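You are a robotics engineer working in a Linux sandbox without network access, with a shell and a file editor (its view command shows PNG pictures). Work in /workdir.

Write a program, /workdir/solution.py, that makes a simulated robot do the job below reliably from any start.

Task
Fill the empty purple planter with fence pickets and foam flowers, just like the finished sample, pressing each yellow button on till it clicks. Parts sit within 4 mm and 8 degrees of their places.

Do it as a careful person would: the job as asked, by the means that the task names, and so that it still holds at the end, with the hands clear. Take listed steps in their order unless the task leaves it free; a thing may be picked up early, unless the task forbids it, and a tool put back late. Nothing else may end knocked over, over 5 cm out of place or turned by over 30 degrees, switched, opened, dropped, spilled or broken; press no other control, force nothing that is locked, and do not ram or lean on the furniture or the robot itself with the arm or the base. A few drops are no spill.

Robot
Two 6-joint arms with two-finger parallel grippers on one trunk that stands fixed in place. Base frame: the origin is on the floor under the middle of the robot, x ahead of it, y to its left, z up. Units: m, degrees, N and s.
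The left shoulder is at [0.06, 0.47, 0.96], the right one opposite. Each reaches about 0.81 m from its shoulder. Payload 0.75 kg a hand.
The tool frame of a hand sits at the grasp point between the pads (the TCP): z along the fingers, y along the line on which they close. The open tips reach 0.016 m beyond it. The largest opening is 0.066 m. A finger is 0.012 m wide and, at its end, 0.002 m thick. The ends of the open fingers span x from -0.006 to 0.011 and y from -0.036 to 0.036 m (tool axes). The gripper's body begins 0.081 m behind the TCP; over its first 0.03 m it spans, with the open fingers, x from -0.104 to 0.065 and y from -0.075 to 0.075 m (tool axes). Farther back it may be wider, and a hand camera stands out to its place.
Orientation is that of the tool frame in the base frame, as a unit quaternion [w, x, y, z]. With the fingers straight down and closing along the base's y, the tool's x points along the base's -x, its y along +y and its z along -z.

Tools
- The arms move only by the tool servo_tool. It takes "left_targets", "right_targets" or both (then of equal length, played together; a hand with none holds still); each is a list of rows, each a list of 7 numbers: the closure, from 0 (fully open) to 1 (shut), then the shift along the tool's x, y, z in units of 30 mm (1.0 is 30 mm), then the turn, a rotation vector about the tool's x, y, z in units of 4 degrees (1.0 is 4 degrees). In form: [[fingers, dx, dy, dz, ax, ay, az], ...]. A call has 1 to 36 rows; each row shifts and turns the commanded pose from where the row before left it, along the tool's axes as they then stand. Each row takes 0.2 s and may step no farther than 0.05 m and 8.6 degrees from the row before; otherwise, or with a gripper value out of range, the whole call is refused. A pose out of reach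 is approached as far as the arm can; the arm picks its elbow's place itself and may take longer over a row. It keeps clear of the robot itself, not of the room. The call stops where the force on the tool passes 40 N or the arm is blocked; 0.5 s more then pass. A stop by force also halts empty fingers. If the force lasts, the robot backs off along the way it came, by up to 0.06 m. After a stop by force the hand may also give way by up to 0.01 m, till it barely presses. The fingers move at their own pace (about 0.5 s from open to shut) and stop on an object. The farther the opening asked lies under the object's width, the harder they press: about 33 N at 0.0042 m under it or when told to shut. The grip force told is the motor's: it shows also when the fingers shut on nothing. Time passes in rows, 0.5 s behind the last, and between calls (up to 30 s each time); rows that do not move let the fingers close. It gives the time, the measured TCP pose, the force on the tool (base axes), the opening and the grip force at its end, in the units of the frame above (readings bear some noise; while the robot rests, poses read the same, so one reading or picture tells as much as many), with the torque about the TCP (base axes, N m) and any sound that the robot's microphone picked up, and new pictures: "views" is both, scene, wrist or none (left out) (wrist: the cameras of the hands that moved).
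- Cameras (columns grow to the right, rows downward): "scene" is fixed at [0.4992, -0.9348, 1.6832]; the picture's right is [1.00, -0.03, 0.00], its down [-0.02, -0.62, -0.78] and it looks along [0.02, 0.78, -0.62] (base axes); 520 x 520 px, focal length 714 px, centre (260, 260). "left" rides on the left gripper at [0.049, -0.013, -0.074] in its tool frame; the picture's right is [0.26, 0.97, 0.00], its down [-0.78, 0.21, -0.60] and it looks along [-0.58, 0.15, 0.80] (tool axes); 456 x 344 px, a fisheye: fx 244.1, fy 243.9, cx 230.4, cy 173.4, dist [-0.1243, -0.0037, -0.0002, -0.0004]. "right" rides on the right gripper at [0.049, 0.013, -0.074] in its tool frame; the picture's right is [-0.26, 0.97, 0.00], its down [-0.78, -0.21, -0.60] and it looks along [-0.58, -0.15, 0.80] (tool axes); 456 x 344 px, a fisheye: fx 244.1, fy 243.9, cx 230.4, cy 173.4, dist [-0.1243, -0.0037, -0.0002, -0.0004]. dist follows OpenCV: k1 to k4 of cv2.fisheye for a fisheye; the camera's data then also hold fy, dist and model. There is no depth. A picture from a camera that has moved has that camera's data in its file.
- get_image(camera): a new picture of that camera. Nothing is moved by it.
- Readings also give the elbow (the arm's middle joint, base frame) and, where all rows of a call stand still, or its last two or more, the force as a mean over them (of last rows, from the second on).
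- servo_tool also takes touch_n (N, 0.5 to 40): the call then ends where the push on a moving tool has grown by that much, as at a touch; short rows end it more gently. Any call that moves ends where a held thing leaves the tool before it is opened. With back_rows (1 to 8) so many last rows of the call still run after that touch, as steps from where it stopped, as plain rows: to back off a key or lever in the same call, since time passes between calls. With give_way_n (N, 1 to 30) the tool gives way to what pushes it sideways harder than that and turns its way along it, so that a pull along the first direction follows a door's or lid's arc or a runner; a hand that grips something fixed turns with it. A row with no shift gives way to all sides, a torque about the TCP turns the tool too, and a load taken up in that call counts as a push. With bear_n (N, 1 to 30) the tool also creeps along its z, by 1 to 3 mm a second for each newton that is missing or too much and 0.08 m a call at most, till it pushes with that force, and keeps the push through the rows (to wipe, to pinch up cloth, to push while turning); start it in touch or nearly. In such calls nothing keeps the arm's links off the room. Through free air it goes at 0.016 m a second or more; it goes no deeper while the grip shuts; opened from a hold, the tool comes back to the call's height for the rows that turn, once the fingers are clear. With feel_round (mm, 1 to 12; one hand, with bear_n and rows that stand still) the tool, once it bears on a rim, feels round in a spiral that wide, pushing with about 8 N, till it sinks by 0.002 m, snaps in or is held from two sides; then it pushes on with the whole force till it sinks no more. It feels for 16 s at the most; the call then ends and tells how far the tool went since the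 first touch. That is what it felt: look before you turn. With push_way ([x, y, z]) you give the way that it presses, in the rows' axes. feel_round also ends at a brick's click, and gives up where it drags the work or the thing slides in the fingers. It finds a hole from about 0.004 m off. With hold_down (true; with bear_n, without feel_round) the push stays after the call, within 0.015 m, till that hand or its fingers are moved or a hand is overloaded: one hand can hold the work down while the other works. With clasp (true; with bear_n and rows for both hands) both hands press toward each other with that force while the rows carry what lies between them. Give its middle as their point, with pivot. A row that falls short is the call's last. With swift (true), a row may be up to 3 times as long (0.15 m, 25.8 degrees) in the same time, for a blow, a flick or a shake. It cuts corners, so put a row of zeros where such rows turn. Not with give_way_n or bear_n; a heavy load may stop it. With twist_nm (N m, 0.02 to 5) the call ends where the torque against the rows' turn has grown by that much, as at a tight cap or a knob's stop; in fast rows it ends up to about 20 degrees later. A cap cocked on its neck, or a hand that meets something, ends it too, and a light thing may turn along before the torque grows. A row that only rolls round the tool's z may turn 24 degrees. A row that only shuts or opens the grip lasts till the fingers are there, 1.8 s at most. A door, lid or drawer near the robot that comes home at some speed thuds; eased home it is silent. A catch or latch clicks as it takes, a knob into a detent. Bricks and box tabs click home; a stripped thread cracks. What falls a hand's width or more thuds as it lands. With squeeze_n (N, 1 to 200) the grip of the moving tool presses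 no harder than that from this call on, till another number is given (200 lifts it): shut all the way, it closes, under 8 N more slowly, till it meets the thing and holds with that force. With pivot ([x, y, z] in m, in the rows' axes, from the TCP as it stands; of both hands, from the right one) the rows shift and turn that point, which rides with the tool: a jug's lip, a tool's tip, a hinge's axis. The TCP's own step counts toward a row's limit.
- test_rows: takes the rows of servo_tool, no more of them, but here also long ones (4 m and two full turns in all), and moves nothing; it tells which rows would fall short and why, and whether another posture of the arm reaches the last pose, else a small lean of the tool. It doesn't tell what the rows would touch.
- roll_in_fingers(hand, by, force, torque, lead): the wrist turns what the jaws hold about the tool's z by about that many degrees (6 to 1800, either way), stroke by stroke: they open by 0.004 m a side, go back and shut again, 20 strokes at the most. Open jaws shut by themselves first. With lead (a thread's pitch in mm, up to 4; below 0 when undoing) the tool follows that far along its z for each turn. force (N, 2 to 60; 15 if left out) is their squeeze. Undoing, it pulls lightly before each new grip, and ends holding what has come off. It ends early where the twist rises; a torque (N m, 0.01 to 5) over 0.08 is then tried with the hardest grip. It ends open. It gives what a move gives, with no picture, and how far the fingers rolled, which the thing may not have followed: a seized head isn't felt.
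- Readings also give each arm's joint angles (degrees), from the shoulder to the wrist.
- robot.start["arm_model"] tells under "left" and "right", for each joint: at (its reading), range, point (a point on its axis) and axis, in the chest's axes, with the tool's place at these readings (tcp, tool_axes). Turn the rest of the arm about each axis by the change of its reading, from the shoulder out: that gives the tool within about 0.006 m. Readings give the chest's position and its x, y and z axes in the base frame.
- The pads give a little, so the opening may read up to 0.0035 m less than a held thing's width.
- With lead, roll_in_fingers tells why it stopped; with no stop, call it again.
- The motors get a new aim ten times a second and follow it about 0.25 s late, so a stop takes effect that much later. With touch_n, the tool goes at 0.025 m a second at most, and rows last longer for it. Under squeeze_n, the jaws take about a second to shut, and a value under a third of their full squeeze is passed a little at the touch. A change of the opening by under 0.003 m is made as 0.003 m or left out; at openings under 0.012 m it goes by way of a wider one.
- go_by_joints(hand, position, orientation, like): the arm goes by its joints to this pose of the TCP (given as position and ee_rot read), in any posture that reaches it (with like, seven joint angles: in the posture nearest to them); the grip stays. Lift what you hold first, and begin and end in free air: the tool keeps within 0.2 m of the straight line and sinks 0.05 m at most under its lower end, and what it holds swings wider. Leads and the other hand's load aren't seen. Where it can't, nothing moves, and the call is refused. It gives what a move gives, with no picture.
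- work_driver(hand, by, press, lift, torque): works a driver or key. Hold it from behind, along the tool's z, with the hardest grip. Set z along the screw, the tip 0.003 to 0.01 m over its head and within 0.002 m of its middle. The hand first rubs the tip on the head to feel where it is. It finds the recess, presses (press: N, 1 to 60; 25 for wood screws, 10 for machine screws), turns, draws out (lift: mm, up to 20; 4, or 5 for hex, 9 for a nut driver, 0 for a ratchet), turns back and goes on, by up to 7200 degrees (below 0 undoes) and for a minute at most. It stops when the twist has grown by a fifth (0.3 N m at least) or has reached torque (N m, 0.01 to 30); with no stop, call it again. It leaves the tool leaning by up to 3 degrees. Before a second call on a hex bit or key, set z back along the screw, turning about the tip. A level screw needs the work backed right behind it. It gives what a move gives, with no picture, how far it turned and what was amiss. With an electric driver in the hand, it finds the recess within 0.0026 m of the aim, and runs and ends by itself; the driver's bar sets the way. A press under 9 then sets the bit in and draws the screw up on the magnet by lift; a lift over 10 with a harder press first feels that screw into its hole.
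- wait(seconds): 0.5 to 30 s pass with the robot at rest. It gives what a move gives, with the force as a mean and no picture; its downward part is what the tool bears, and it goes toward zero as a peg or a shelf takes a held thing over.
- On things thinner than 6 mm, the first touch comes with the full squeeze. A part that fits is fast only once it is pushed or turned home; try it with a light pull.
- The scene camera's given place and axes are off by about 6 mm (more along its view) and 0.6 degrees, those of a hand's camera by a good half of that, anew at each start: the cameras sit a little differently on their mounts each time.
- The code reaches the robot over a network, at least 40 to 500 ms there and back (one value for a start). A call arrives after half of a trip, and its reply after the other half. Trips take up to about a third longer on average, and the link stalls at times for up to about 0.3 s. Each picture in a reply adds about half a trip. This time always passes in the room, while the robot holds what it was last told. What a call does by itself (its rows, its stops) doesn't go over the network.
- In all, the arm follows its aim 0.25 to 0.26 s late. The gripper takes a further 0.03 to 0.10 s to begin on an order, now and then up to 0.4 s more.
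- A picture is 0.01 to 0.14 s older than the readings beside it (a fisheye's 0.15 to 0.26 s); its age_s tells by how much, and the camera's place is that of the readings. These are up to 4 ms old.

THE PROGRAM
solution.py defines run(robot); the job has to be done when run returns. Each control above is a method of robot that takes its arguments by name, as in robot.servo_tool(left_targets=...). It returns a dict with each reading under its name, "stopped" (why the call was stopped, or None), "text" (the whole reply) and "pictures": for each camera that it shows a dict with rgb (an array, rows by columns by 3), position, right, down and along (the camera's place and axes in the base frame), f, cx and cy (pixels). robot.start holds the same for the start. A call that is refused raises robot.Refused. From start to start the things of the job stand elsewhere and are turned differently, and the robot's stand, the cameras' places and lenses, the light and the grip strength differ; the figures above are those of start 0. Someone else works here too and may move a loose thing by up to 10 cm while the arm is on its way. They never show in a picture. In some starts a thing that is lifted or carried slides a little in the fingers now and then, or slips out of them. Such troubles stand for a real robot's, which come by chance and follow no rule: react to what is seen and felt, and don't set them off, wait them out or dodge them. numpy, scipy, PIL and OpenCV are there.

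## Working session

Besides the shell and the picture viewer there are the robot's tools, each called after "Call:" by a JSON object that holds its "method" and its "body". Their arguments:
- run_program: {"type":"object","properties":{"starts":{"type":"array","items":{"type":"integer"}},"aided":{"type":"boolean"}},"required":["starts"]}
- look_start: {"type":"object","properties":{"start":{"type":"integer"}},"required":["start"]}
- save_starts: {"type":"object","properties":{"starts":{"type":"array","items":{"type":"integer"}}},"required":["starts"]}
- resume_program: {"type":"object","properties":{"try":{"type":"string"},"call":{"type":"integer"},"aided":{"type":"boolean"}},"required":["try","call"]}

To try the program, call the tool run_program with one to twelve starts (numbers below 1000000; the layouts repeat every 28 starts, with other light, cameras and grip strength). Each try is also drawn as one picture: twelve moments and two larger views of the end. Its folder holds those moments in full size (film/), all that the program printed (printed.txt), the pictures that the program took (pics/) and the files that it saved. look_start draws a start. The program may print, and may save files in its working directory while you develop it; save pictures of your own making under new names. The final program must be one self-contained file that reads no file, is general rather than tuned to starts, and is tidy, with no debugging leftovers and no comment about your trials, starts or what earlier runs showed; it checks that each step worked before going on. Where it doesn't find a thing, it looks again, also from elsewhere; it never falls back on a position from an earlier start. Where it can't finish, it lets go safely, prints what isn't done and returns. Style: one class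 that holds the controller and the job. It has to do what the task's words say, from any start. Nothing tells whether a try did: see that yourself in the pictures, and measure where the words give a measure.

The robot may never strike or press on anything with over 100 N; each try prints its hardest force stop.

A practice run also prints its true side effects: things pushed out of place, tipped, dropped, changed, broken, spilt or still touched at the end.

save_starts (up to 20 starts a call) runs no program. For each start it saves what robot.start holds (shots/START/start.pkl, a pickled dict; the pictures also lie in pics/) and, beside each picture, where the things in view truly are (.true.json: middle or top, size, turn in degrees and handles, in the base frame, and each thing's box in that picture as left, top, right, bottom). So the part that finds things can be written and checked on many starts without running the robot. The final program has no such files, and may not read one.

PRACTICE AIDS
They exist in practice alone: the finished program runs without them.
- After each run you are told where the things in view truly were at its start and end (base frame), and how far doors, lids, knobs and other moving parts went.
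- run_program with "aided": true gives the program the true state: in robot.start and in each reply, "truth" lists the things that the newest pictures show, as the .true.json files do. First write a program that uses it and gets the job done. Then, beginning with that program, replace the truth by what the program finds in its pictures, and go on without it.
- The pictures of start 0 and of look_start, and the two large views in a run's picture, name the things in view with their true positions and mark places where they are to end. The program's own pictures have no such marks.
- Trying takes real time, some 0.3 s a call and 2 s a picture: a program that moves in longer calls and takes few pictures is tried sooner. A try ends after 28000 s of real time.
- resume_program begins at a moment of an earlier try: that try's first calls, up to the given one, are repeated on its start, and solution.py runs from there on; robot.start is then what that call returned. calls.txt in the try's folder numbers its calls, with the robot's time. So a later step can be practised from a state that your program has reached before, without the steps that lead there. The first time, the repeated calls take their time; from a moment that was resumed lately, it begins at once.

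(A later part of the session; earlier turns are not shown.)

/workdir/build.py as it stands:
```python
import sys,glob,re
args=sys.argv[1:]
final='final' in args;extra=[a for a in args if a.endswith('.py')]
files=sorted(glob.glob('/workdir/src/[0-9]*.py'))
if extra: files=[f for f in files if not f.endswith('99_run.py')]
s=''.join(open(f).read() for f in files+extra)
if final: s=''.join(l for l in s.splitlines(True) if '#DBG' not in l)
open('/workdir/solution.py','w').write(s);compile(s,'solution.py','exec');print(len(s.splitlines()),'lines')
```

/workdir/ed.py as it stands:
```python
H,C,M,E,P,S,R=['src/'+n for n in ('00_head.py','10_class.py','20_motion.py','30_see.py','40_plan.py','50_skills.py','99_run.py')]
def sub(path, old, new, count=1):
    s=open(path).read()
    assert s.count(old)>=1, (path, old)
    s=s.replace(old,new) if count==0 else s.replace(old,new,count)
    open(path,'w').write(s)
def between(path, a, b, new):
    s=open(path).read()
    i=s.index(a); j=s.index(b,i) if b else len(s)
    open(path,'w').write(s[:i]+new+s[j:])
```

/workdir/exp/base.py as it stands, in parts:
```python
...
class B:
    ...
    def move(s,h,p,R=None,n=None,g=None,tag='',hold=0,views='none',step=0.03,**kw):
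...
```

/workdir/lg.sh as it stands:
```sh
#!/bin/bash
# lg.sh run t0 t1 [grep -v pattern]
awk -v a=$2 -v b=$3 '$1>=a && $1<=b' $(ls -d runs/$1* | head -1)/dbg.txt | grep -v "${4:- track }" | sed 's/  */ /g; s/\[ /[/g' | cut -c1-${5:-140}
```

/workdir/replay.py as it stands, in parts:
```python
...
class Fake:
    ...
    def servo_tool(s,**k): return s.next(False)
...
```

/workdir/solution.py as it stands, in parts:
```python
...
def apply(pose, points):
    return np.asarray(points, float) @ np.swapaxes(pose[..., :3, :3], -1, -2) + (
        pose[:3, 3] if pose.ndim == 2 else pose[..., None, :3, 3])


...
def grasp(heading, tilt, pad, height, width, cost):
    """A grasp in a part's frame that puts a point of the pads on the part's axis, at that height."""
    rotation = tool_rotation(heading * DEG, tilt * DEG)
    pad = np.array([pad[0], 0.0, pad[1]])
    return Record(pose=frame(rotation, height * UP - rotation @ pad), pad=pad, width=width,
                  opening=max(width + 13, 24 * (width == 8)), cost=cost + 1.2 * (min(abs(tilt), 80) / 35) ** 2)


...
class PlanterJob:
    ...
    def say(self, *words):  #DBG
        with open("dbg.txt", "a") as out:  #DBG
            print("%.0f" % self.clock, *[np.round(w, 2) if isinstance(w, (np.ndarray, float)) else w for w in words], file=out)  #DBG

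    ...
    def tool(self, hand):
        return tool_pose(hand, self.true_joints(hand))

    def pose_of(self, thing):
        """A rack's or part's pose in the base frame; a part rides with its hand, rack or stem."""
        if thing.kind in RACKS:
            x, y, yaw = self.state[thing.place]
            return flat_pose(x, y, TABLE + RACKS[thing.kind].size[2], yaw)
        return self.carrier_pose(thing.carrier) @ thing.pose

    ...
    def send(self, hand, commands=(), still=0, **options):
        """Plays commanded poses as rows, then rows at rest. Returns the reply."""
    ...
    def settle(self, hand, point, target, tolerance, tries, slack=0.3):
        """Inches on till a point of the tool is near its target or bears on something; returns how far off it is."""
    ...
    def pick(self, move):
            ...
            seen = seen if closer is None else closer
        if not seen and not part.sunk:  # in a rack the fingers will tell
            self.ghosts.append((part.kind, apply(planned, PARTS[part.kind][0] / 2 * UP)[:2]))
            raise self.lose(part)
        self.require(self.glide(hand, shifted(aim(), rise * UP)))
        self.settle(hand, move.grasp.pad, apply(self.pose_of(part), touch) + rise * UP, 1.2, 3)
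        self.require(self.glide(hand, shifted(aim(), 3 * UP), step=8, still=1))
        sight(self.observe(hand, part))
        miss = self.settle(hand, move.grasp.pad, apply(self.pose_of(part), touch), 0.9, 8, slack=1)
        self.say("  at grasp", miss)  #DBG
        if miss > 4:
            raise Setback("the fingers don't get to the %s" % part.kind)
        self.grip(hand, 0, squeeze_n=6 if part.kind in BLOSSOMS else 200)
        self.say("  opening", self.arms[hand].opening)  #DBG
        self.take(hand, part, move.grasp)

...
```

```bash
cd /workdir; ./lg.sh 048_start311 399 600 | grep -E "attempt|contact|spin|NOTE|PLAN" | cut -c1-130 | head -40
```

```text
399 PLAN tst+0:R42/8=15 tpi+22:R42/20>p+67=29 spi+67:R48/20=17 sst+55:R25/4=11 rbl+55:L42/42=17 pbl-55:L25/42=12 bbu+55:L10/17=10 
432 spin 7 2.36
437 spin 7 2.32
446 attempt 0 0.55 0.0 [-0. -0. 0.]
452 contact False [0.77 1. -0.29] -1.12 -0.58
457 attempt 1 0.83 -0.34 [0. -0. 0.]
460 contact False [1.83 -0.97 -0.15] -1.22 1.67
465 attempt 2 0.83 -0.51 [-0. 0. -0.]
470 contact False [-0.44 -0. -0.09] 0.4 -0.19
475 attempt 3 0.39 -0.61 [-0.14 -0.26 0. ]
481 contact False [0.86 -0.34 -0.19] -0.63 0.68
486 attempt 4 0.54 -0.83 [0.48 0.29 0. ]
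493 contact False [0.44 -0.32 0.03] -0.26 0.48
499 attempt 5 1.37 -0.8 [-0.62 -0.07 -0. ]
508 contact False [-0.39 -0.73 -0.07] 0.67 0.49
520 attempt 6 0.48 -0.44 [0.37 -0.29 0. ]
524 contact False [0.48 -0.07 -0.46] -0.4 0.28
529 attempt 7 0.88 -0.98 [0.18 0.57 0. ]
540 contact False [0.67 1.04 0.36] -1.06 -0.64
544 attempt 8 0.72 -0.52 [-0.74 -0.57 0. ]
555 contact False [-0.48 0.09 -0.12] 0.39 -0.29
561 attempt 9 0.59 -0.67 [0.98 0.22 0. ]
566 contact True [0.92 -0.06 -7.75] -0.8 0.45
576 PLAN tpi+22:R42/20>p+67=30 spi+67:R48/20=17 pbl-55:L31/42=15 sst+55:R25/4=11 rbl+55:L31/42=14 bbu+55:L10/17=10 obl+0:L0/42=10 
598 spin 0 1.86
```

```bash
cd /workdir; cp -r src src_048; cat > /tmp/e.py <<'E'
from ed import *
sub(S,"""        miss = self.settle(hand, move.grasp.pad, apply(self.pose_of(part), touch), 0.9, 8, slack=1)
""","""        for _ in range(3):  # a stretched arm may creep on for a while
            miss = self.settle(hand, move.grasp.pad, apply(self.pose_of(part), touch), 0.9, 8, slack=1)
            settled = self.tool(hand)[:3, 3]
            self.send(hand, still=5)
            self.say("creep", self.tool(hand)[:3, 3] - settled)  #DBG
            if miss > 4 or np.linalg.norm(self.tool(hand)[:3, 3] - settled) < 1.8:
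                break
""")
E
PYTHONPATH=.:$PYTHONPATH python3 /tmp/e.py; python3 build.py; grep -n -A16 "a stretched arm may creep" solution.py
```

```text
2372 lines
1897:        for _ in range(3):  # a stretched arm may creep on for a while
1898-            miss = self.settle(hand, move.grasp.pad, apply(self.pose_of(part), touch), 0.9, 8, slack=1)
1899-            settled = self.tool(hand)[:3, 3]
1900-            self.send(hand, still=5)
1901-            self.say("creep", self.tool(hand)[:3, 3] - settled)  #DBG
1902-            if miss > 4 or np.linalg.norm(self.tool(hand)[:3, 3] - settled) < 1.8:
1903-                break
1904-        self.say("  at grasp", miss)  #DBG
1905-        if miss > 4:
1906-            raise Setback("the fingers don't get to the %s" % part.kind)
1907-        self.grip(hand, 0, squeeze_n=6 if part.kind in BLOSSOMS else 200)
1908-        self.say("  opening", self.arms[hand].opening)  #DBG
1909-        self.take(hand, part, move.grasp)
1910-
1911-    def take(self, hand, part, grasp):
1912-        """Books a part as held, centred between the pads, and lifts it clear."""
1913-        arm, pose = self.arms[hand], self.pose_of(part)
```

```bash
cd /workdir; awk 'NR>=388 && NR<=398' runs/048_start306/calls.txt | cut -c1-200; awk 'NR>=794 && NR<=801' runs/048_start307/calls.txt | cut -c1-200; cp solution.py /tmp/dbg_solution.py; cat > solution.py <<'E'
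def run(robot):
    s = robot.start
    print(s["left_position"], s["left_opening"])
    c = 1 - (55 if s["left_opening"] > 0.05 else 30) / 66
    for k in range(4):
        r = robot.servo_tool(left_targets=[[c, 0, 0, 0, 0, 0, 0]] * 2, views="none")
        print("still", r["t"], r["left_position"], r["left_joint angles"])
    r = robot.servo_tool(left_targets=[[1, 0, 0, 0, 0, 0, 0]] * 4, views="none", squeeze_n=6)
    print("grip", r["t"], r["left_position"], r["left_joint angles"], r["left_opening"])
E
```

```text
388 639.8 s servo_tool
389 640.2 s get_image
390 641.6 s servo_tool
391 642.8 s servo_tool
392 643.9 s servo_tool
393 645.0 s servo_tool
394 650.3 s servo_tool
395 652.2 s servo_tool
396 652.5 s get_image
397 654.7 s servo_tool
398 662.4 s servo_tool
794 1104.4 s servo_tool
795 1105.4 s servo_tool
796 1106.3 s servo_tool
797 1107.2 s servo_tool
798 1109.0 s servo_tool
799 1110.8 s servo_tool
800 1111.0 s get_image
801 1113.1 s servo_tool
```

Call:
{"method": "resume_program", "body": {"try": "048_start306", "call": 393}}

```text
start 306: the program ran to its end; ended at 654 s after 5 calls; force stops 0; side effects: fb blossom is still touched; picture: runs/049_start306/film.png
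truly, at the start (base frame, m): doll planter middle [0.482, 0.004, 0.778], turned -91.0 degrees; short fence picket middle [0.486, -0.253, 0.816], turned -90.0 degrees; tall fence picket middle [0.485, -0.298, 0.828], turned -90.0 degrees; tall fence picket middle [0.485, -0.163, 0.828], turned -90.0 degrees; short fence picket middle [0.486, -0.208, 0.816], turned -90.0 degrees; medium flower stem middle [0.447, -0.231, 0.81], turned -90.0 degrees; foam blossom middle [0.397, -0.082, 0.764], turned -179.0 degrees; tall flower stem middle [0.447, -0.286, 0.823], turned -90.0 degrees; foam blossom middle [0.379, 0.067, 0.764], turned -36.0 degrees; short flower stem middle [0.447, -0.176, 0.799], turned -90.0 degrees; foam blossom middle [0.286, 0.027, 0.764], turned 2.0 degrees; flower button middle [0.364, -0.025, 0.766], turned 113.0 degrees; flower button middle [0.438, 0.139, 0.766], turned 6.0 degrees; flower button middle [0.309, -0.07, 0.766], turned 81.0 degrees; punch lever middle [0.617, 0.135, 0.847], turned to -0.0 degrees (shut 0.0, open 20.0); sample planter middle [0.436, 0.318, 0.829], turned -68.0 degrees
truly, at the end (base frame, m): doll planter middle [0.481, 0.004, 0.778], turned -91.0 degrees; short fence picket middle [0.507, 0.071, 0.822], turned 89.0 degrees; tall fence picket middle [0.504, -0.019, 0.835], turned -90.0 degrees; tall fence picket middle [0.506, 0.026, 0.834], turned -91.0 degrees; short fence picket middle [0.504, -0.064, 0.822], turned -91.0 degrees; medium flower stem middle [0.47, 0.059, 0.819], turned -31.0 degrees; foam blossom middle [0.397, -0.084, 0.764], turned -178.0 degrees; tall flower stem middle [0.447, -0.285, 0.823], turned -90.0 degrees; foam blossom middle [0.379, 0.067, 0.764], turned -36.0 degrees; short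 flower stem middle [0.468, -0.05, 0.808], turned -107.0 degrees; foam blossom middle [0.286, 0.027, 0.764], turned 2.0 degrees; flower button middle [0.364, -0.025, 0.766], turned 113.0 degrees; flower button middle [0.438, 0.139, 0.766], turned 6.0 degrees; flower button middle [0.309, -0.07, 0.766], turned 81.0 degrees; stick holder middle [0.469, -0.23, 0.771], turned -90.0 degrees; glue dish middle [0.57, 0.005, 0.771], turned -90.0 degrees
truly, parts that move: punch lever turns from 0 (shut) to 20 (open) degrees: -0 at the start, -0 to -0 on the way, -0 at the end; glue gun trigger slides from 0 (shut) to 10 (open) mm: -0 at the start, -0 to -0 on the way, -0 at the end; punch ram slides from 0 (shut) to 22 (open) mm: 22 at the start, 22 to 22 on the way, 22 at the end; glue gun switch slides from 0 (shut) to 9 (open) mm: 0 at the start, 0 to 0 on the way, 0 at the end; punch catch drawer slides from 0 (shut) to 62 (open) mm: 0 at the start, 0 to 0 on the way, 0 at the end; right desk drawer slides from 0 (shut) to 320 (open) mm: 0 at the start, 0 to 0 on the way, 0 at the end
[0.3945, -0.0833, 0.782] 0.0548
still 646.3 [0.3945, -0.0836, 0.7822] [63.3, 61.0, 0.0, 46.6, -18.2, 53.4, 42.9]
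still 647.6 [0.3945, -0.0838, 0.7823] [63.3, 61.0, 0.0, 46.5, -18.2, 53.4, 42.9]
still 648.9 [0.3947, -0.0838, 0.7823] [63.3, 61.0, 0.0, 46.5, -18.2, 53.4, 42.9]
still 650.1 [0.3947, -0.084, 0.7823] [63.3, 61.0, 0.0, 46.4, -18.2, 53.5, 42.9]
grip 653.3 [0.3942, -0.0847, 0.7834] [63.3, 61.0, 0.0, 46.2, -18.0, 53.7, 42.6] 0.0363
```

```bash
cd /workdir; rm -r src; cp -r src_048 src; python3 build.py
```

```text
2366 lines
```

Call:
{"method": "run_program", "body": {"starts": [312,313,314,315,316,317,318,319,320,321,322,323], "aided": true}}

```text
start 312: the program ran to its end; ended at 984 s after 765 calls; force stops 0; side effects: none; picture: runs/050_start312/film.png
truly, at the start (base frame, m): doll planter middle [0.386, 0.081, 0.778], turned -95.0 degrees; short fence picket middle [0.481, -0.157, 0.816], turned -83.0 degrees; tall fence picket middle [0.485, -0.202, 0.828], turned -83.0 degrees; tall fence picket middle [0.469, -0.068, 0.828], turned -83.0 degrees; short fence picket middle [0.475, -0.113, 0.816], turned -83.0 degrees; medium flower stem middle [0.439, -0.14, 0.81], turned -83.0 degrees; foam blossom middle [0.281, 0.081, 0.764], turned 162.0 degrees; tall flower stem middle [0.446, -0.194, 0.823], turned -83.0 degrees; foam blossom middle [0.438, 0.245, 0.764], turned 155.0 degrees; short flower stem middle [0.433, -0.085, 0.799], turned -83.0 degrees; foam blossom middle [0.238, 0.204, 0.764], turned 71.0 degrees; flower button middle [0.311, -0.043, 0.766], turned -44.0 degrees; flower button middle [0.499, 0.181, 0.766], turned 103.0 degrees; flower button middle [0.371, -0.066, 0.766], turned 89.0 degrees; punch lever middle [0.617, 0.235, 0.847], turned to -0.0 degrees (shut 0.0, open 20.0); sample planter middle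 [0.437, 0.4, 0.829], turned -97.0 degrees
truly, at the end (base frame, m): doll planter middle [0.386, 0.081, 0.778], turned -95.0 degrees; short fence picket middle [0.406, 0.011, 0.822], turned -95.0 degrees; tall fence picket middle [0.41, 0.101, 0.834], turned 85.0 degrees; tall fence picket middle [0.406, 0.056, 0.834], turned -95.0 degrees; short fence picket middle [0.416, 0.146, 0.822], turned -95.0 degrees; foam blossom middle [0.378, 0.136, 0.856], turned -155.0 degrees; foam blossom middle [0.374, 0.081, 0.881], turned -155.0 degrees; short flower stem middle [0.37, 0.027, 0.808], turned -109.0 degrees; foam blossom middle [0.369, 0.027, 0.834], turned -32.0 degrees; flower button middle [0.379, 0.136, 0.866], turned -1.0 degrees; flower button middle [0.375, 0.081, 0.891], turned -8.0 degrees; flower button middle [0.37, 0.027, 0.844], turned 90.0 degrees; sample planter middle [0.437, 0.4, 0.829], turned -97.0 degrees; foam strip middle [0.583, 0.52, 0.761], turned -95.0 degrees; foam strip middle [0.579, 0.465, 0.761], turned -91.0 degrees; foam strip middle [0.575, 0.41, 0.761], turned -87.0 degrees
truly, parts that move: punch lever turns from 0 (shut) to 20 (open) degrees: -0 at the start, -0 to -0 on the way, -0 at the end; glue gun trigger slides from 0 (shut) to 10 (open) mm: -0 at the start, -0 to -0 on the way, -0 at the end; punch catch drawer slides from 0 (shut) to 62 (open) mm: 0 at the start, 0 to 0 on the way, 0 at the end; punch ram slides from 0 (shut) to 22 (open) mm: 22 at the start, 22 to 22 on the way, 22 at the end; glue gun switch slides from 0 (shut) to 9 (open) mm: 0 at the start, 0 to 0 on the way, 0 at the end; right desk drawer slides from 0 (shut) to 320 (open) mm: 0 at the start, 0 to 0 on the way, 0 at the end
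Setback: the red blossom is not where it should be.

start 313: the program ran to its end; ended at 1518 s after 1230 calls; force stops 0; side effects: none; picture: runs/050_start313/film.png
truly, at the start (base frame, m): doll planter middle [0.455, 0.091, 0.778], turned -79.0 degrees; short fence picket middle [0.472, -0.154, 0.816], turned -84.0 degrees; tall fence picket middle [0.476, -0.198, 0.828], turned -84.0 degrees; tall fence picket middle [0.463, -0.064, 0.828], turned -84.0 degrees; short fence picket middle [0.468, -0.109, 0.816], turned -84.0 degrees; medium flower stem middle [0.432, -0.135, 0.81], turned -84.0 degrees; foam blossom middle [0.357, -0.077, 0.764], turned 126.0 degrees; tall flower stem middle [0.437, -0.19, 0.823], turned -84.0 degrees; foam blossom middle [0.298, 0.172, 0.764], turned -95.0 degrees; short flower stem middle [0.426, -0.08, 0.799], turned -84.0 degrees; foam blossom middle [0.309, 0.054, 0.764], turned 48.0 degrees; flower button middle [0.326, -0.213, 0.766], turned -28.0 degrees; flower button middle [0.271, -0.097, 0.766], turned 149.0 degrees; flower button middle [0.374, 0.131, 0.766], turned 155.0 degrees; stick holder middle [0.453, -0.133, 0.771], turned -84.0 degrees; glue dish middle [0.57, 0.105, 0.771], turned -90.0 degrees
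truly, at the end (base frame, m): doll planter middle [0.452, 0.09, 0.778], turned -79.0 degrees; short fence picket middle [0.489, 0.029, 0.822], turned -79.0 degrees; tall fence picket middle [0.472, 0.117, 0.834], turned -79.0 degrees; tall fence picket middle [0.478, 0.073, 0.834], turned -79.0 degrees; short fence picket middle [0.463, 0.161, 0.822], turned -80.0 degrees; foam blossom middle [0.43, 0.142, 0.856], turned -138.0 degrees; tall flower stem middle [0.44, 0.088, 0.832], turned -17.0 degrees; foam blossom middle [0.44, 0.087, 0.881], turned -19.0 degrees; short flower stem middle [0.452, 0.034, 0.808], turned -65.0 degrees; foam blossom middle [0.452, 0.035, 0.834], turned -20.0 degrees; flower button middle [0.452, 0.034, 0.844], turned 96.0 degrees; flower button middle [0.44, 0.088, 0.891], turned -141.0 degrees; flower button middle [0.43, 0.142, 0.866], turned 122.0 degrees; sample planter middle [0.365, 0.381, 0.829], turned -104.0 degrees; foam strip middle [0.583, 0.52, 0.761], turned -95.0 degrees; foam strip middle [0.579, 0.465, 0.761], turned -91.0 degrees
truly, parts that move: glue gun trigger slides from 0 (shut) to 10 (open) mm: -0 at the start, -0 to -0 on the way, -0 at the end; punch lever turns from 0 (shut) to 20 (open) degrees: -0 at the start, -0 to -0 on the way, -0 at the end; punch catch drawer slides from 0 (shut) to 62 (open) mm: 0 at the start, 0 to 0 on the way, 0 at the end; punch ram slides from 0 (shut) to 22 (open) mm: 22 at the start, 22 to 22 on the way, 22 at the end
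Setback: the short picket doesn't go in.

start 314: the program ran to its end; ended at 1335 s after 797 calls; force stops 0; side effects: none; picture: runs/050_start314/film.png
truly, at the start (base frame, m): doll planter middle [0.495, 0.176, 0.778], turned 91.0 degrees; short fence picket middle [0.526, -0.114, 0.816], turned -95.0 degrees; tall fence picket middle [0.521, -0.159, 0.828], turned -95.0 degrees; tall fence picket middle [0.532, -0.024, 0.828], turned -95.0 degrees; short fence picket middle [0.529, -0.069, 0.816], turned -95.0 degrees; medium flower stem middle [0.489, -0.088, 0.81], turned -95.0 degrees; foam blossom middle [0.415, -0.086, 0.764], turned -176.0 degrees; tall flower stem middle [0.484, -0.143, 0.823], turned -95.0 degrees; foam blossom middle [0.328, 0.319, 0.764], turned -89.0 degrees; short flower stem middle [0.493, -0.033, 0.799], turned -95.0 degrees; foam blossom middle [0.374, 0.145, 0.764], turned -44.0 degrees; flower button middle [0.319, 0.041, 0.766], turned 50.0 degrees; flower button middle [0.418, 0.19, 0.766], turned 72.0 degrees; flower button middle [0.337, -0.048, 0.766], turned -168.0 degrees; sample planter middle [0.441, 0.409, 0.829], turned -99.0 degrees; glue dish middle [0.62, 0.155, 0.771], turned -90.0 degrees
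truly, at the end (base frame, m): doll planter middle [0.495, 0.176, 0.778], turned 91.0 degrees; short fence picket middle [0.469, 0.243, 0.822], turned -88.0 degrees; tall fence picket middle [0.469, 0.153, 0.834], turned -89.0 degrees; tall fence picket middle [0.468, 0.198, 0.834], turned -89.0 degrees; short fence picket middle [0.472, 0.108, 0.822], turned -88.0 degrees; foam blossom middle [0.508, 0.121, 0.856], turned -148.0 degrees; tall flower stem middle [0.506, 0.176, 0.832], turned -16.0 degrees; foam blossom middle [0.506, 0.176, 0.881], turned -27.0 degrees; foam blossom middle [0.505, 0.23, 0.834], turned 30.0 degrees; flower button middle [0.506, 0.231, 0.844], turned 113.0 degrees; flower button middle [0.506, 0.176, 0.891], turned 0.0 degrees; flower button middle [0.508, 0.121, 0.866], turned -123.0 degrees; sample planter middle [0.441, 0.409, 0.829], turned -99.0 degrees; foam strip middle [0.629, 0.515, 0.761], turned -91.0 degrees; foam strip middle [0.633, 0.57, 0.761], turned -95.0 degrees; foam strip middle [0.625, 0.46, 0.761], turned -87.0 degrees
truly, parts that move: glue gun trigger slides from 0 (shut) to 10 (open) mm: -0 at the start, -0 to -0 on the way, -0 at the end; punch lever turns from 0 (shut) to 20 (open) degrees: -0 at the start, -0 to -0 on the way, -0 at the end; punch ram slides from 0 (shut) to 22 (open) mm: 22 at the start, 22 to 22 on the way, 22 at the end; punch catch drawer slides from 0 (shut) to 62 (open) mm: 0 at the start, 0 to 0 on the way, 0 at the end; right desk drawer slides from 0 (shut) to 320 (open) mm: 0 at the start, 0 to 0 on the way, 0 at the end

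start 315: the program ran to its end; ended at 1265 s after 809 calls; force stops 0; side effects: none; picture: runs/050_start315/film.png
truly, at the start (base frame, m): doll planter middle [0.476, 0.083, 0.778], turned -96.0 degrees; short fence picket middle [0.485, -0.18, 0.816], turned -89.0 degrees; tall fence picket middle [0.485, -0.225, 0.828], turned -89.0 degrees; tall fence picket middle [0.483, -0.09, 0.828], turned -89.0 degrees; short fence picket middle [0.484, -0.135, 0.816], turned -89.0 degrees; medium flower stem middle [0.446, -0.158, 0.81], turned -89.0 degrees; foam blossom middle [0.366, -0.035, 0.764], turned 55.0 degrees; tall flower stem middle [0.447, -0.213, 0.823], turned -89.0 degrees; foam blossom middle [0.381, 0.149, 0.764], turned 179.0 degrees; short flower stem middle [0.445, -0.103, 0.799], turned -89.0 degrees; foam blossom middle [0.307, 0.2, 0.764], turned 112.0 degrees; flower button middle [0.304, 0.066, 0.766], turned 142.0 degrees; flower button middle [0.372, -0.12, 0.766], turned 124.0 degrees; flower button middle [0.359, -0.208, 0.766], turned 86.0 degrees; stick holder middle [0.468, -0.158, 0.771], turned -89.0 degrees; glue dish middle [0.57, 0.105, 0.771], turned -90.0 degrees
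truly, at the end (base frame, m): doll planter middle [0.476, 0.083, 0.778], turned -96.0 degrees; short fence picket middle [0.493, 0.013, 0.822], turned -96.0 degrees; tall fence picket middle [0.495, 0.058, 0.834], turned -96.0 degrees; tall fence picket middle [0.504, 0.103, 0.834], turned -96.0 degrees; short fence picket middle [0.506, 0.148, 0.822], turned -96.0 degrees; foam blossom middle [0.469, 0.138, 0.856], turned 83.0 degrees; tall flower stem middle [0.464, 0.085, 0.832], turned -21.0 degrees; foam blossom middle [0.463, 0.085, 0.881], turned 144.0 degrees; short flower stem middle [0.459, 0.029, 0.808], turned -65.0 degrees; foam blossom middle [0.459, 0.029, 0.834], turned 144.0 degrees; flower button middle [0.47, 0.138, 0.866], turned -164.0 degrees; flower button middle [0.464, 0.085, 0.891], turned 155.0 degrees; flower button middle [0.459, 0.029, 0.844], turned 19.0 degrees; sample planter middle [0.399, 0.385, 0.829], turned -73.0 degrees; foam strip middle [0.579, 0.465, 0.761], turned -91.0 degrees; foam strip middle [0.575, 0.41, 0.761], turned -87.0 degrees
truly, parts that move: glue gun trigger slides from 0 (shut) to 10 (open) mm: -0 at the start, -0 to -0 on the way, -0 at the end; punch lever turns from 0 (shut) to 20 (open) degrees: -0 at the start, -0 to -0 on the way, -0 at the end; punch ram slides from 0 (shut) to 22 (open) mm: 22 at the start, 22 to 22 on the way, 22 at the end; punch catch drawer slides from 0 (shut) to 62 (open) mm: 0 at the start, 0 to 0 on the way, 0 at the end; glue gun switch slides from 0 (shut) to 9 (open) mm: 0 at the start, 0 to 0 on the way, 0 at the end; right desk drawer slides from 0 (shut) to 320 (open) mm: 0 at the start, 0 to 0 on the way, 0 at the end
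Setback: the red blossom is not where it should be.

start 316: the program ran to its end; ended at 1226 s after 778 calls; force stops 0; side effects: none; picture: runs/050_start316/film.png
truly, at the start (base frame, m): doll planter middle [0.453, 0.09, 0.778], turned -96.0 degrees; short fence picket middle [0.488, -0.153, 0.816], turned -90.0 degrees; tall fence picket middle [0.487, -0.198, 0.828], turned -90.0 degrees; tall fence picket middle [0.487, -0.063, 0.828], turned -90.0 degrees; short fence picket middle [0.488, -0.108, 0.816], turned -90.0 degrees; medium flower stem middle [0.449, -0.131, 0.81], turned -90.0 degrees; foam blossom middle [0.383, -0.064, 0.764], turned 137.0 degrees; tall flower stem middle [0.449, -0.186, 0.823], turned -90.0 degrees; foam blossom middle [0.287, 0.085, 0.764], turned -50.0 degrees; short flower stem middle [0.449, -0.076, 0.799], turned -90.0 degrees; foam blossom middle [0.289, 0.239, 0.764], turned 29.0 degrees; flower button middle [0.289, 0.01, 0.766], turned -51.0 degrees; flower button middle [0.284, -0.132, 0.766], turned -155.0 degrees; flower button middle [0.294, -0.035, 0.766], turned 147.0 degrees; sample planter middle [0.405, 0.299, 0.829], turned -76.0 degrees; punch lever middle [0.617, 0.235, 0.847], turned to -0.0 degrees (shut 0.0, open 20.0)
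truly, at the end (base frame, m): doll planter middle [0.452, 0.09, 0.778], turned -97.0 degrees; short fence picket middle [0.468, 0.02, 0.822], turned -96.0 degrees; tall fence picket middle [0.472, 0.064, 0.834], turned -97.0 degrees; tall fence picket middle [0.479, 0.109, 0.834], turned -97.0 degrees; short fence picket middle [0.486, 0.154, 0.822], turned -97.0 degrees; medium flower stem middle [0.447, 0.145, 0.819], turned 5.0 degrees; foam blossom middle [0.448, 0.145, 0.856], turned -157.0 degrees; tall flower stem middle [0.441, 0.091, 0.832], turned -22.0 degrees; foam blossom middle [0.44, 0.09, 0.881], turned -39.0 degrees; short flower stem middle [0.434, 0.037, 0.808], turned -71.0 degrees; foam blossom middle [0.434, 0.037, 0.834], turned 83.0 degrees; flower button middle [0.447, 0.145, 0.866], turned -46.0 degrees; flower button middle [0.441, 0.091, 0.891], turned -90.0 degrees; flower button middle [0.434, 0.037, 0.844], turned -176.0 degrees; sample planter middle [0.405, 0.299, 0.829], turned -76.0 degrees; foam strip middle [0.583, 0.52, 0.761], turned -95.0 degrees
truly, parts that move: punch lever turns from 0 (shut) to 20 (open) degrees: -0 at the start, -0 to -0 on the way, -0 at the end; glue gun trigger slides from 0 (shut) to 10 (open) mm: -0 at the start, -0 to -0 on the way, -0 at the end; glue gun switch slides from 0 (shut) to 9 (open) mm: 0 at the start, 0 to 0 on the way, 0 at the end; punch catch drawer slides from 0 (shut) to 62 (open) mm: 0 at the start, 0 to 0 on the way, 0 at the end; punch ram slides from 0 (shut) to 22 (open) mm: 22 at the start, 22 to 22 on the way, 22 at the end; right desk drawer slides from 0 (shut) to 320 (open) mm: 0 at the start, 0 to 0 on the way, 0 at the end

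start 317: the program ran to its end; ended at 1087 s after 755 calls; force stops 0; side effects: none; picture: runs/050_start317/film.png
truly, at the start (base frame, m): doll planter middle [0.451, 0.14, 0.778], turned 88.0 degrees; short fence picket middle [0.452, -0.153, 0.816], turned -77.0 degrees; tall fence picket middle [0.462, -0.197, 0.828], turned -77.0 degrees; tall fence picket middle [0.431, -0.065, 0.828], turned -77.0 degrees; short fence picket middle [0.442, -0.109, 0.816], turned -77.0 degrees; medium flower stem middle [0.409, -0.14, 0.81], turned -77.0 degrees; foam blossom middle [0.271, 0.111, 0.764], turned -47.0 degrees; tall flower stem middle [0.422, -0.193, 0.823], turned -77.0 degrees; foam blossom middle [0.344, 0.152, 0.764], turned -43.0 degrees; short flower stem middle [0.397, -0.086, 0.799], turned -77.0 degrees; foam blossom middle [0.281, 0.293, 0.764], turned -149.0 degrees; flower button middle [0.336, 0.011, 0.766], turned -43.0 degrees; flower button middle [0.301, -0.085, 0.766], turned 43.0 degrees; flower button middle [0.333, -0.174, 0.766], turned -33.0 degrees; stick holder middle [0.431, -0.135, 0.771], turned -77.0 degrees; sample planter middle [0.417, 0.381, 0.829], turned -107.0 degrees
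truly, at the end (base frame, m): doll planter middle [0.451, 0.14, 0.778], turned 88.0 degrees; short fence picket middle [0.424, 0.073, 0.822], turned -92.0 degrees; tall fence picket middle [0.426, 0.118, 0.834], turned -92.0 degrees; tall fence picket middle [0.428, 0.164, 0.834], turned -92.0 degrees; short fence picket middle [0.43, 0.209, 0.822], turned -92.0 degrees; medium flower stem middle [0.461, 0.084, 0.819], turned -17.0 degrees; foam blossom middle [0.462, 0.084, 0.856], turned 88.0 degrees; tall flower stem middle [0.463, 0.139, 0.832], turned -18.0 degrees; foam blossom middle [0.464, 0.139, 0.881], turned 88.0 degrees; foam blossom middle [0.467, 0.194, 0.834], turned -155.0 degrees; flower button middle [0.466, 0.194, 0.844], turned 17.0 degrees; flower button middle [0.463, 0.139, 0.891], turned 58.0 degrees; flower button middle [0.461, 0.084, 0.866], turned -121.0 degrees; sample planter middle [0.417, 0.381, 0.829], turned -107.0 degrees; foam strip middle [0.583, 0.52, 0.761], turned -95.0 degrees; foam strip middle [0.579, 0.465, 0.761], turned -91.0 degrees
truly, parts that move: glue gun trigger slides from 0 (shut) to 10 (open) mm: -0 at the start, -0 to -0 on the way, -0 at the end; punch lever turns from 0 (shut) to 20 (open) degrees: -0 at the start, -0 to -0 on the way, -0 at the end; punch ram slides from 0 (shut) to 22 (open) mm: 22 at the start, 22 to 22 on the way, 22 at the end; punch catch drawer slides from 0 (shut) to 62 (open) mm: 0 at the start, 0 to 0 on the way, 0 at the end; right desk drawer slides from 0 (shut) to 320 (open) mm: 0 at the start, 0 to 0 on the way, 0 at the end

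start 318: the program ran to its end; ended at 1052 s after 829 calls; force stops 0; side effects: none; picture: runs/050_start318/film.png
truly, at the start (base frame, m): doll planter middle [0.473, 0.145, 0.778], turned 74.0 degrees; short fence picket middle [0.49, -0.123, 0.816], turned -109.0 degrees; tall fence picket middle [0.475, -0.166, 0.828], turned -109.0 degrees; short fence picket middle [0.505, -0.081, 0.816], turned -109.0 degrees; medium flower stem middle [0.461, -0.09, 0.81], turned -109.0 degrees; foam blossom middle [0.347, -0.109, 0.764], turned -91.0 degrees; tall flower stem middle [0.443, -0.142, 0.823], turned -109.0 degrees; foam blossom middle [0.353, 0.164, 0.764], turned -11.0 degrees; short flower stem middle [0.478, -0.038, 0.799], turned -109.0 degrees; foam blossom middle [0.343, 0.295, 0.764], turned -20.0 degrees; flower button middle [0.386, -0.033, 0.766], turned -19.0 degrees; flower button middle [0.32, 0.057, 0.766], turned -18.0 degrees; flower button middle [0.364, 0.041, 0.766], turned 119.0 degrees; stick holder middle [0.481, -0.097, 0.771], turned -109.0 degrees; hot glue gun middle [0.647, -0.017, 0.775], turned -90.0 degrees; silicone mat middle [0.66, -0.01, 0.761], turned -90.0 degrees
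truly, at the end (base frame, m): doll planter middle [0.473, 0.145, 0.778], turned 74.0 degrees; short fence picket middle [0.432, 0.086, 0.822], turned -106.0 degrees; tall fence picket middle [0.443, 0.13, 0.834], turned -106.0 degrees; tall fence picket middle [0.456, 0.173, 0.834], turned -104.0 degrees; short fence picket middle [0.468, 0.216, 0.822], turned -106.0 degrees; foam blossom middle [0.47, 0.088, 0.856], turned -45.0 degrees; tall flower stem middle [0.484, 0.142, 0.832], turned -50.0 degrees; foam blossom middle [0.484, 0.141, 0.881], turned 72.0 degrees; foam blossom middle [0.499, 0.194, 0.834], turned 14.0 degrees; flower button middle [0.5, 0.194, 0.844], turned 41.0 degrees; flower button middle [0.484, 0.141, 0.891], turned -170.0 degrees; sample planter middle [0.455, 0.399, 0.829], turned -73.0 degrees; foam strip middle [0.629, 0.515, 0.761], turned -91.0 degrees; foam strip middle [0.625, 0.46, 0.761], turned -87.0 degrees
truly, parts that move: glue gun trigger slides from 0 (shut) to 10 (open) mm: -0 at the start, -0 to -0 on the way, -0 at the end; punch lever turns from 0 (shut) to 20 (open) degrees: -0 at the start, -0 to -0 on the way, -0 at the end; punch ram slides from 0 (shut) to 22 (open) mm: 22 at the start, 22 to 22 on the way, 22 at the end; punch catch drawer slides from 0 (shut) to 62 (open) mm: 0 at the start, 0 to 0 on the way, 0 at the end; right desk drawer slides from 0 (shut) to 320 (open) mm: 0 at the start, 0 to 0 on the way, 0 at the end; glue gun switch slides from 0 (shut) to 9 (open) mm: 0 at the start, 0 to 0 on the way, 0 at the end

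start 319: the program ran to its end; ended at 1268 s after 771 calls; force stops 0; side effects: none; picture: runs/050_start319/film.png
truly, at the start (base frame, m): doll planter middle [0.449, 0.119, 0.778], turned -86.0 degrees; short fence picket middle [0.464, -0.125, 0.816], turned -95.0 degrees; tall fence picket middle [0.459, -0.17, 0.828], turned -95.0 degrees; tall fence picket middle [0.471, -0.035, 0.828], turned -95.0 degrees; short fence picket middle [0.468, -0.08, 0.816], turned -95.0 degrees; medium flower stem middle [0.427, -0.099, 0.81], turned -95.0 degrees; foam blossom middle [0.32, -0.128, 0.764], turned -135.0 degrees; tall flower stem middle [0.423, -0.154, 0.823], turned -95.0 degrees; foam blossom middle [0.329, 0.168, 0.764], turned -26.0 degrees; short flower stem middle [0.432, -0.044, 0.799], turned -95.0 degrees; foam blossom middle [0.393, 0.259, 0.764], turned 155.0 degrees; flower button middle [0.308, 0.038, 0.766], turned -41.0 degrees; flower button middle [0.343, 0.082, 0.766], turned 43.0 degrees; flower button middle [0.273, -0.016, 0.766], turned 93.0 degrees; stick holder middle [0.449, -0.101, 0.771], turned -95.0 degrees; glue gun trigger middle [0.594, -0.063, 0.775], slid to -0.0 (shut 0.0, open 0.01)
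truly, at the end (base frame, m): doll planter middle [0.449, 0.118, 0.778], turned -86.0 degrees; short fence picket middle [0.477, 0.053, 0.822], turned -86.0 degrees; tall fence picket middle [0.469, 0.143, 0.834], turned -86.0 degrees; tall fence picket middle [0.475, 0.098, 0.834], turned -86.0 degrees; short fence picket middle [0.468, 0.188, 0.822], turned -86.0 degrees; foam blossom middle [0.433, 0.173, 0.856], turned -26.0 degrees; tall flower stem middle [0.436, 0.118, 0.832], turned -25.0 degrees; foam blossom middle [0.436, 0.118, 0.881], turned 33.0 degrees; foam blossom middle [0.439, 0.063, 0.834], turned 154.0 degrees; flower button middle [0.44, 0.063, 0.844], turned 24.0 degrees; flower button middle [0.433, 0.172, 0.866], turned 64.0 degrees; flower button middle [0.436, 0.118, 0.891], turned 52.0 degrees; sample planter middle [0.392, 0.407, 0.829], turned -94.0 degrees; foam strip middle [0.583, 0.52, 0.761], turned -95.0 degrees; foam strip middle [0.579, 0.465, 0.761], turned -91.0 degrees; foam strip middle [0.575, 0.41, 0.761], turned -87.0 degrees
truly, parts that move: glue gun trigger slides from 0 (shut) to 10 (open) mm: -0 at the start, -0 to -0 on the way, -0 at the end; punch lever turns from 0 (shut) to 20 (open) degrees: -0 at the start, -0 to -0 on the way, -0 at the end; punch ram slides from 0 (shut) to 22 (open) mm: 22 at the start, 22 to 22 on the way, 22 at the end; punch catch drawer slides from 0 (shut) to 62 (open) mm: 0 at the start, 0 to 0 on the way, 0 at the end; right desk drawer slides from 0 (shut) to 320 (open) mm: 0 at the start, 0 to 0 on the way, 0 at the end
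Setback: the pink blossom is not where it should be.

start 320: the program ran to its end; ended at 1103 s after 756 calls; force stops 0; side effects: none; picture: runs/050_start320/film.png
truly, at the start (base frame, m): doll planter middle [0.437, 0.105, 0.778], turned -90.0 degrees; short fence picket middle [0.474, -0.144, 0.816], turned -82.0 degrees; tall fence picket middle [0.479, -0.189, 0.828], turned -82.0 degrees; tall fence picket middle [0.461, -0.055, 0.828], turned -82.0 degrees; short fence picket middle [0.468, -0.099, 0.816], turned -82.0 degrees; medium flower stem middle [0.433, -0.127, 0.81], turned -82.0 degrees; foam blossom middle [0.342, 0.163, 0.764], turned 1.0 degrees; tall flower stem middle [0.44, -0.181, 0.823], turned -82.0 degrees; foam blossom middle [0.361, 0.091, 0.764], turned -2.0 degrees; short flower stem middle [0.425, -0.072, 0.799], turned -82.0 degrees; foam blossom middle [0.265, 0.152, 0.764], turned 97.0 degrees; flower button middle [0.306, -0.015, 0.766], turned -144.0 degrees; flower button middle [0.309, 0.083, 0.766], turned -98.0 degrees; flower button middle [0.351, -0.113, 0.766], turned 90.0 degrees; stick holder middle [0.454, -0.124, 0.771], turned -82.0 degrees; glue gun trigger middle [0.594, -0.063, 0.775], slid to -0.0 (shut 0.0, open 0.01)
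truly, at the end (base frame, m): doll planter middle [0.437, 0.105, 0.778], turned -90.0 degrees; short fence picket middle [0.461, 0.037, 0.822], turned -90.0 degrees; tall fence picket middle [0.461, 0.083, 0.834], turned -89.0 degrees; tall fence picket middle [0.459, 0.127, 0.834], turned -90.0 degrees; short fence picket middle [0.461, 0.172, 0.822], turned -90.0 degrees; medium flower stem middle [0.425, 0.159, 0.819], turned -29.0 degrees; foam blossom middle [0.425, 0.159, 0.856], turned 151.0 degrees; tall flower stem middle [0.424, 0.107, 0.832], turned -14.0 degrees; foam blossom middle [0.425, 0.109, 0.881], turned -28.0 degrees; foam blossom middle [0.424, 0.049, 0.834], turned -89.0 degrees; flower button middle [0.425, 0.049, 0.844], turned -83.0 degrees; flower button middle [0.425, 0.159, 0.866], turned -83.0 degrees; flower button middle [0.425, 0.109, 0.891], turned 108.0 degrees; sample planter middle [0.419, 0.396, 0.829], turned -73.0 degrees; foam strip middle [0.583, 0.52, 0.761], turned -95.0 degrees; foam strip middle [0.579, 0.465, 0.761], turned -91.0 degrees
truly, parts that move: glue gun trigger slides from 0 (shut) to 10 (open) mm: -0 at the start, -0 to -0 on the way, -0 at the end; punch lever turns from 0 (shut) to 20 (open) degrees: -0 at the start, -0 to -0 on the way, -0 at the end; punch ram slides from 0 (shut) to 22 (open) mm: 22 at the start, 22 to 22 on the way, 22 at the end; punch catch drawer slides from 0 (shut) to 62 (open) mm: 0 at the start, 0 to 0 on the way, 0 at the end; right desk drawer slides from 0 (shut) to 320 (open) mm: 0 at the start, 0 to 0 on the way, 0 at the end

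start 321: the program ran to its end; ended at 994 s after 673 calls; force stops 0; side effects: none; picture: runs/050_start321/film.png
truly, at the start (base frame, m): doll planter middle [0.445, -0.017, 0.778], turned -99.0 degrees; short fence picket middle [0.354, -0.264, 0.816], turned -120.0 degrees; tall fence picket middle [0.331, -0.303, 0.828], turned -120.0 degrees; tall fence picket middle [0.399, -0.186, 0.828], turned -120.0 degrees; short fence picket middle [0.377, -0.225, 0.816], turned -120.0 degrees; medium flower stem middle [0.332, -0.225, 0.81], turned -120.0 degrees; foam blossom middle [0.259, 0.031, 0.764], turned -27.0 degrees; tall flower stem middle [0.304, -0.273, 0.823], turned -120.0 degrees; foam blossom middle [0.338, -0.028, 0.764], turned -25.0 degrees; short flower stem middle [0.36, -0.178, 0.799], turned -120.0 degrees; foam blossom middle [0.341, 0.083, 0.764], turned 171.0 degrees; flower button middle [0.605, -0.284, 0.766], turned 177.0 degrees; flower button middle [0.469, 0.103, 0.766], turned -71.0 degrees; flower button middle [0.36, -0.092, 0.766], turned 65.0 degrees; sample planter middle [0.35, 0.274, 0.829], turned -101.0 degrees; stick holder middle [0.351, -0.236, 0.771], turned -120.0 degrees
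truly, at the end (base frame, m): doll planter middle [0.445, -0.017, 0.778], turned -99.0 degrees; short fence picket middle [0.457, -0.087, 0.822], turned 81.0 degrees; tall fence picket middle [0.465, -0.043, 0.834], turned -100.0 degrees; tall fence picket middle [0.472, 0.001, 0.834], turned -99.0 degrees; short fence picket middle [0.479, 0.045, 0.822], turned 81.0 degrees; medium flower stem middle [0.442, 0.038, 0.819], turned -43.0 degrees; foam blossom middle [0.442, 0.038, 0.856], turned 141.0 degrees; tall flower stem middle [0.433, -0.015, 0.832], turned -84.0 degrees; foam blossom middle [0.433, -0.015, 0.881], turned -39.0 degrees; short flower stem middle [0.424, -0.07, 0.808], turned -159.0 degrees; foam blossom middle [0.423, -0.07, 0.834], turned 82.0 degrees; flower button middle [0.442, 0.038, 0.866], turned -120.0 degrees; flower button middle [0.433, -0.015, 0.891], turned -66.0 degrees; flower button middle [0.424, -0.07, 0.844], turned 41.0 degrees; sample planter middle [0.35, 0.274, 0.829], turned -101.0 degrees; foam strip middle [0.583, 0.42, 0.761], turned -95.0 degrees
truly, parts that move: glue gun trigger slides from 0 (shut) to 10 (open) mm: -0 at the start, -0 to -0 on the way, -0 at the end; punch lever turns from 0 (shut) to 20 (open) degrees: -0 at the start, -0 to -0 on the way, -0 at the end; punch ram slides from 0 (shut) to 22 (open) mm: 22 at the start, 22 to 22 on the way, 22 at the end; punch catch drawer slides from 0 (shut) to 62 (open) mm: 0 at the start, 0 to 0 on the way, 0 at the end; glue gun switch slides from 0 (shut) to 9 (open) mm: 0 at the start, 0 to 0 on the way, 0 at the end; right desk drawer slides from 0 (shut) to 320 (open) mm: 0 at the start, 0 to 0 on the way, 0 at the end

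start 322: the program ran to its end; ended at 1411 s after 905 calls; force stops 0; side effects: none; picture: runs/050_start322/film.png
truly, at the start (base frame, m): doll planter middle [0.517, 0.178, 0.778], turned -82.0 degrees; short fence picket middle [0.53, -0.121, 0.816], turned -90.0 degrees; tall fence picket middle [0.529, -0.166, 0.828], turned -90.0 degrees; tall fence picket middle [0.529, -0.031, 0.828], turned -90.0 degrees; short fence picket middle [0.53, -0.076, 0.816], turned -90.0 degrees; medium flower stem middle [0.491, -0.098, 0.81], turned -90.0 degrees; foam blossom middle [0.352, 0.149, 0.764], turned 134.0 degrees; tall flower stem middle [0.491, -0.153, 0.823], turned -90.0 degrees; foam blossom middle [0.338, 0.271, 0.764], turned 80.0 degrees; short flower stem middle [0.491, -0.043, 0.799], turned -90.0 degrees; foam blossom middle [0.418, 0.236, 0.764], turned -83.0 degrees; flower button middle [0.346, -0.081, 0.766], turned 40.0 degrees; flower button middle [0.427, -0.126, 0.766], turned -152.0 degrees; flower button middle [0.427, 0.083, 0.766], turned 86.0 degrees; sample planter middle [0.437, 0.436, 0.829], turned -71.0 degrees; glue dish middle [0.62, 0.155, 0.771], turned -90.0 degrees
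truly, at the end (base frame, m): doll planter middle [0.516, 0.178, 0.778], turned -81.0 degrees; short fence picket middle [0.548, 0.115, 0.822], turned -81.0 degrees; tall fence picket middle [0.536, 0.204, 0.834], turned -81.0 degrees; tall fence picket middle [0.541, 0.159, 0.834], turned -81.0 degrees; short fence picket middle [0.529, 0.249, 0.822], turned -81.0 degrees; medium flower stem middle [0.496, 0.231, 0.819], turned -25.0 degrees; foam blossom middle [0.495, 0.231, 0.856], turned -141.0 degrees; tall flower stem middle [0.504, 0.176, 0.832], turned -36.0 degrees; foam blossom middle [0.503, 0.176, 0.881], turned 39.0 degrees; foam blossom middle [0.516, 0.12, 0.834], turned -43.0 degrees; flower button middle [0.516, 0.12, 0.844], turned 102.0 degrees; flower button middle [0.504, 0.176, 0.891], turned 122.0 degrees; flower button middle [0.496, 0.231, 0.866], turned -146.0 degrees; sample planter middle [0.437, 0.436, 0.829], turned -71.0 degrees; foam strip middle [0.629, 0.515, 0.761], turned -91.0 degrees; foam strip middle [0.633, 0.57, 0.761], turned -95.0 degrees
truly, parts that move: punch lever turns from 0 (shut) to 20 (open) degrees: -0 at the start, -0 to -0 on the way, -0 at the end; glue gun trigger slides from 0 (shut) to 10 (open) mm: -0 at the start, -0 to -0 on the way, -0 at the end; punch ram slides from 0 (shut) to 22 (open) mm: 22 at the start, 22 to 22 on the way, 22 at the end; punch catch drawer slides from 0 (shut) to 62 (open) mm: 0 at the start, 0 to 0 on the way, 0 at the end; right desk drawer slides from 0 (shut) to 320 (open) mm: 0 at the start, 0 to 0 on the way, 0 at the end; glue gun switch slides from 0 (shut) to 9 (open) mm: 0 at the start, 0 to 0 on the way, 0 at the end
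Setback: the orange blossom is not where it should be.
Setback: the button is not where it should be.

start 323: the program ran to its end; ended at 891 s after 702 calls; force stops 0; side effects: none; picture: runs/050_start323/film.png
truly, at the start (base frame, m): doll planter middle [0.51, 0.032, 0.778], turned -74.0 degrees; short fence picket middle [0.501, -0.226, 0.816], turned -85.0 degrees; tall fence picket middle [0.504, -0.271, 0.828], turned -85.0 degrees; tall fence picket middle [0.493, -0.136, 0.828], turned -85.0 degrees; short fence picket middle [0.497, -0.181, 0.816], turned -85.0 degrees; medium flower stem middle [0.46, -0.207, 0.81], turned -85.0 degrees; foam blossom middle [0.346, 0.023, 0.764], turned -3.0 degrees; tall flower stem middle [0.465, -0.262, 0.823], turned -85.0 degrees; foam blossom middle [0.4, 0.153, 0.764], turned 29.0 degrees; short flower stem middle [0.456, -0.152, 0.799], turned -85.0 degrees; foam blossom middle [0.327, 0.134, 0.764], turned -16.0 degrees; flower button middle [0.594, -0.28, 0.766], turned 23.0 degrees; flower button middle [0.484, 0.179, 0.766], turned -10.0 degrees; flower button middle [0.325, -0.227, 0.766], turned -137.0 degrees; stick holder middle [0.482, -0.205, 0.771], turned -85.0 degrees; glue gun trigger middle [0.644, -0.113, 0.775], slid to -0.0 (shut 0.0, open 0.01)
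truly, at the end (base frame, m): doll planter middle [0.509, 0.032, 0.778], turned -74.0 degrees; short fence picket middle [0.513, 0.103, 0.822], turned -74.0 degrees; tall fence picket middle [0.539, 0.017, 0.834], turned -74.0 degrees; tall fence picket middle [0.527, 0.06, 0.834], turned -74.0 degrees; short fence picket middle [0.551, -0.027, 0.822], turned -75.0 degrees; medium flower stem middle [0.483, 0.082, 0.819], turned -29.0 degrees; foam blossom middle [0.483, 0.082, 0.856], turned 45.0 degrees; tall flower stem middle [0.499, 0.03, 0.832], turned -106.0 degrees; foam blossom middle [0.501, 0.032, 0.881], turned -14.0 degrees; short flower stem middle [0.512, -0.024, 0.808], turned -75.0 degrees; foam blossom middle [0.512, -0.025, 0.834], turned -75.0 degrees; flower button middle [0.502, 0.032, 0.891], turned 114.0 degrees; flower button middle [0.483, 0.082, 0.866], turned -25.0 degrees; flower button middle [0.512, -0.024, 0.844], turned -79.0 degrees; sample planter middle [0.46, 0.319, 0.829], turned -66.0 degrees
truly, parts that move: glue gun trigger slides from 0 (shut) to 10 (open) mm: -0 at the start, -0 to -0 on the way, -0 at the end; punch lever turns from 0 (shut) to 20 (open) degrees: -0 at the start, -0 to -0 on the way, -0 at the end; punch ram slides from 0 (shut) to 22 (open) mm: 22 at the start, 22 to 22 on the way, 22 at the end; punch catch drawer slides from 0 (shut) to 62 (open) mm: 0 at the start, 0 to 0 on the way, 0 at the end; right desk drawer slides from 0 (shut) to 320 (open) mm: 0 at the start, 0 to 0 on the way, 0 at the end
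Setback: the short picket is not where it should be.
```

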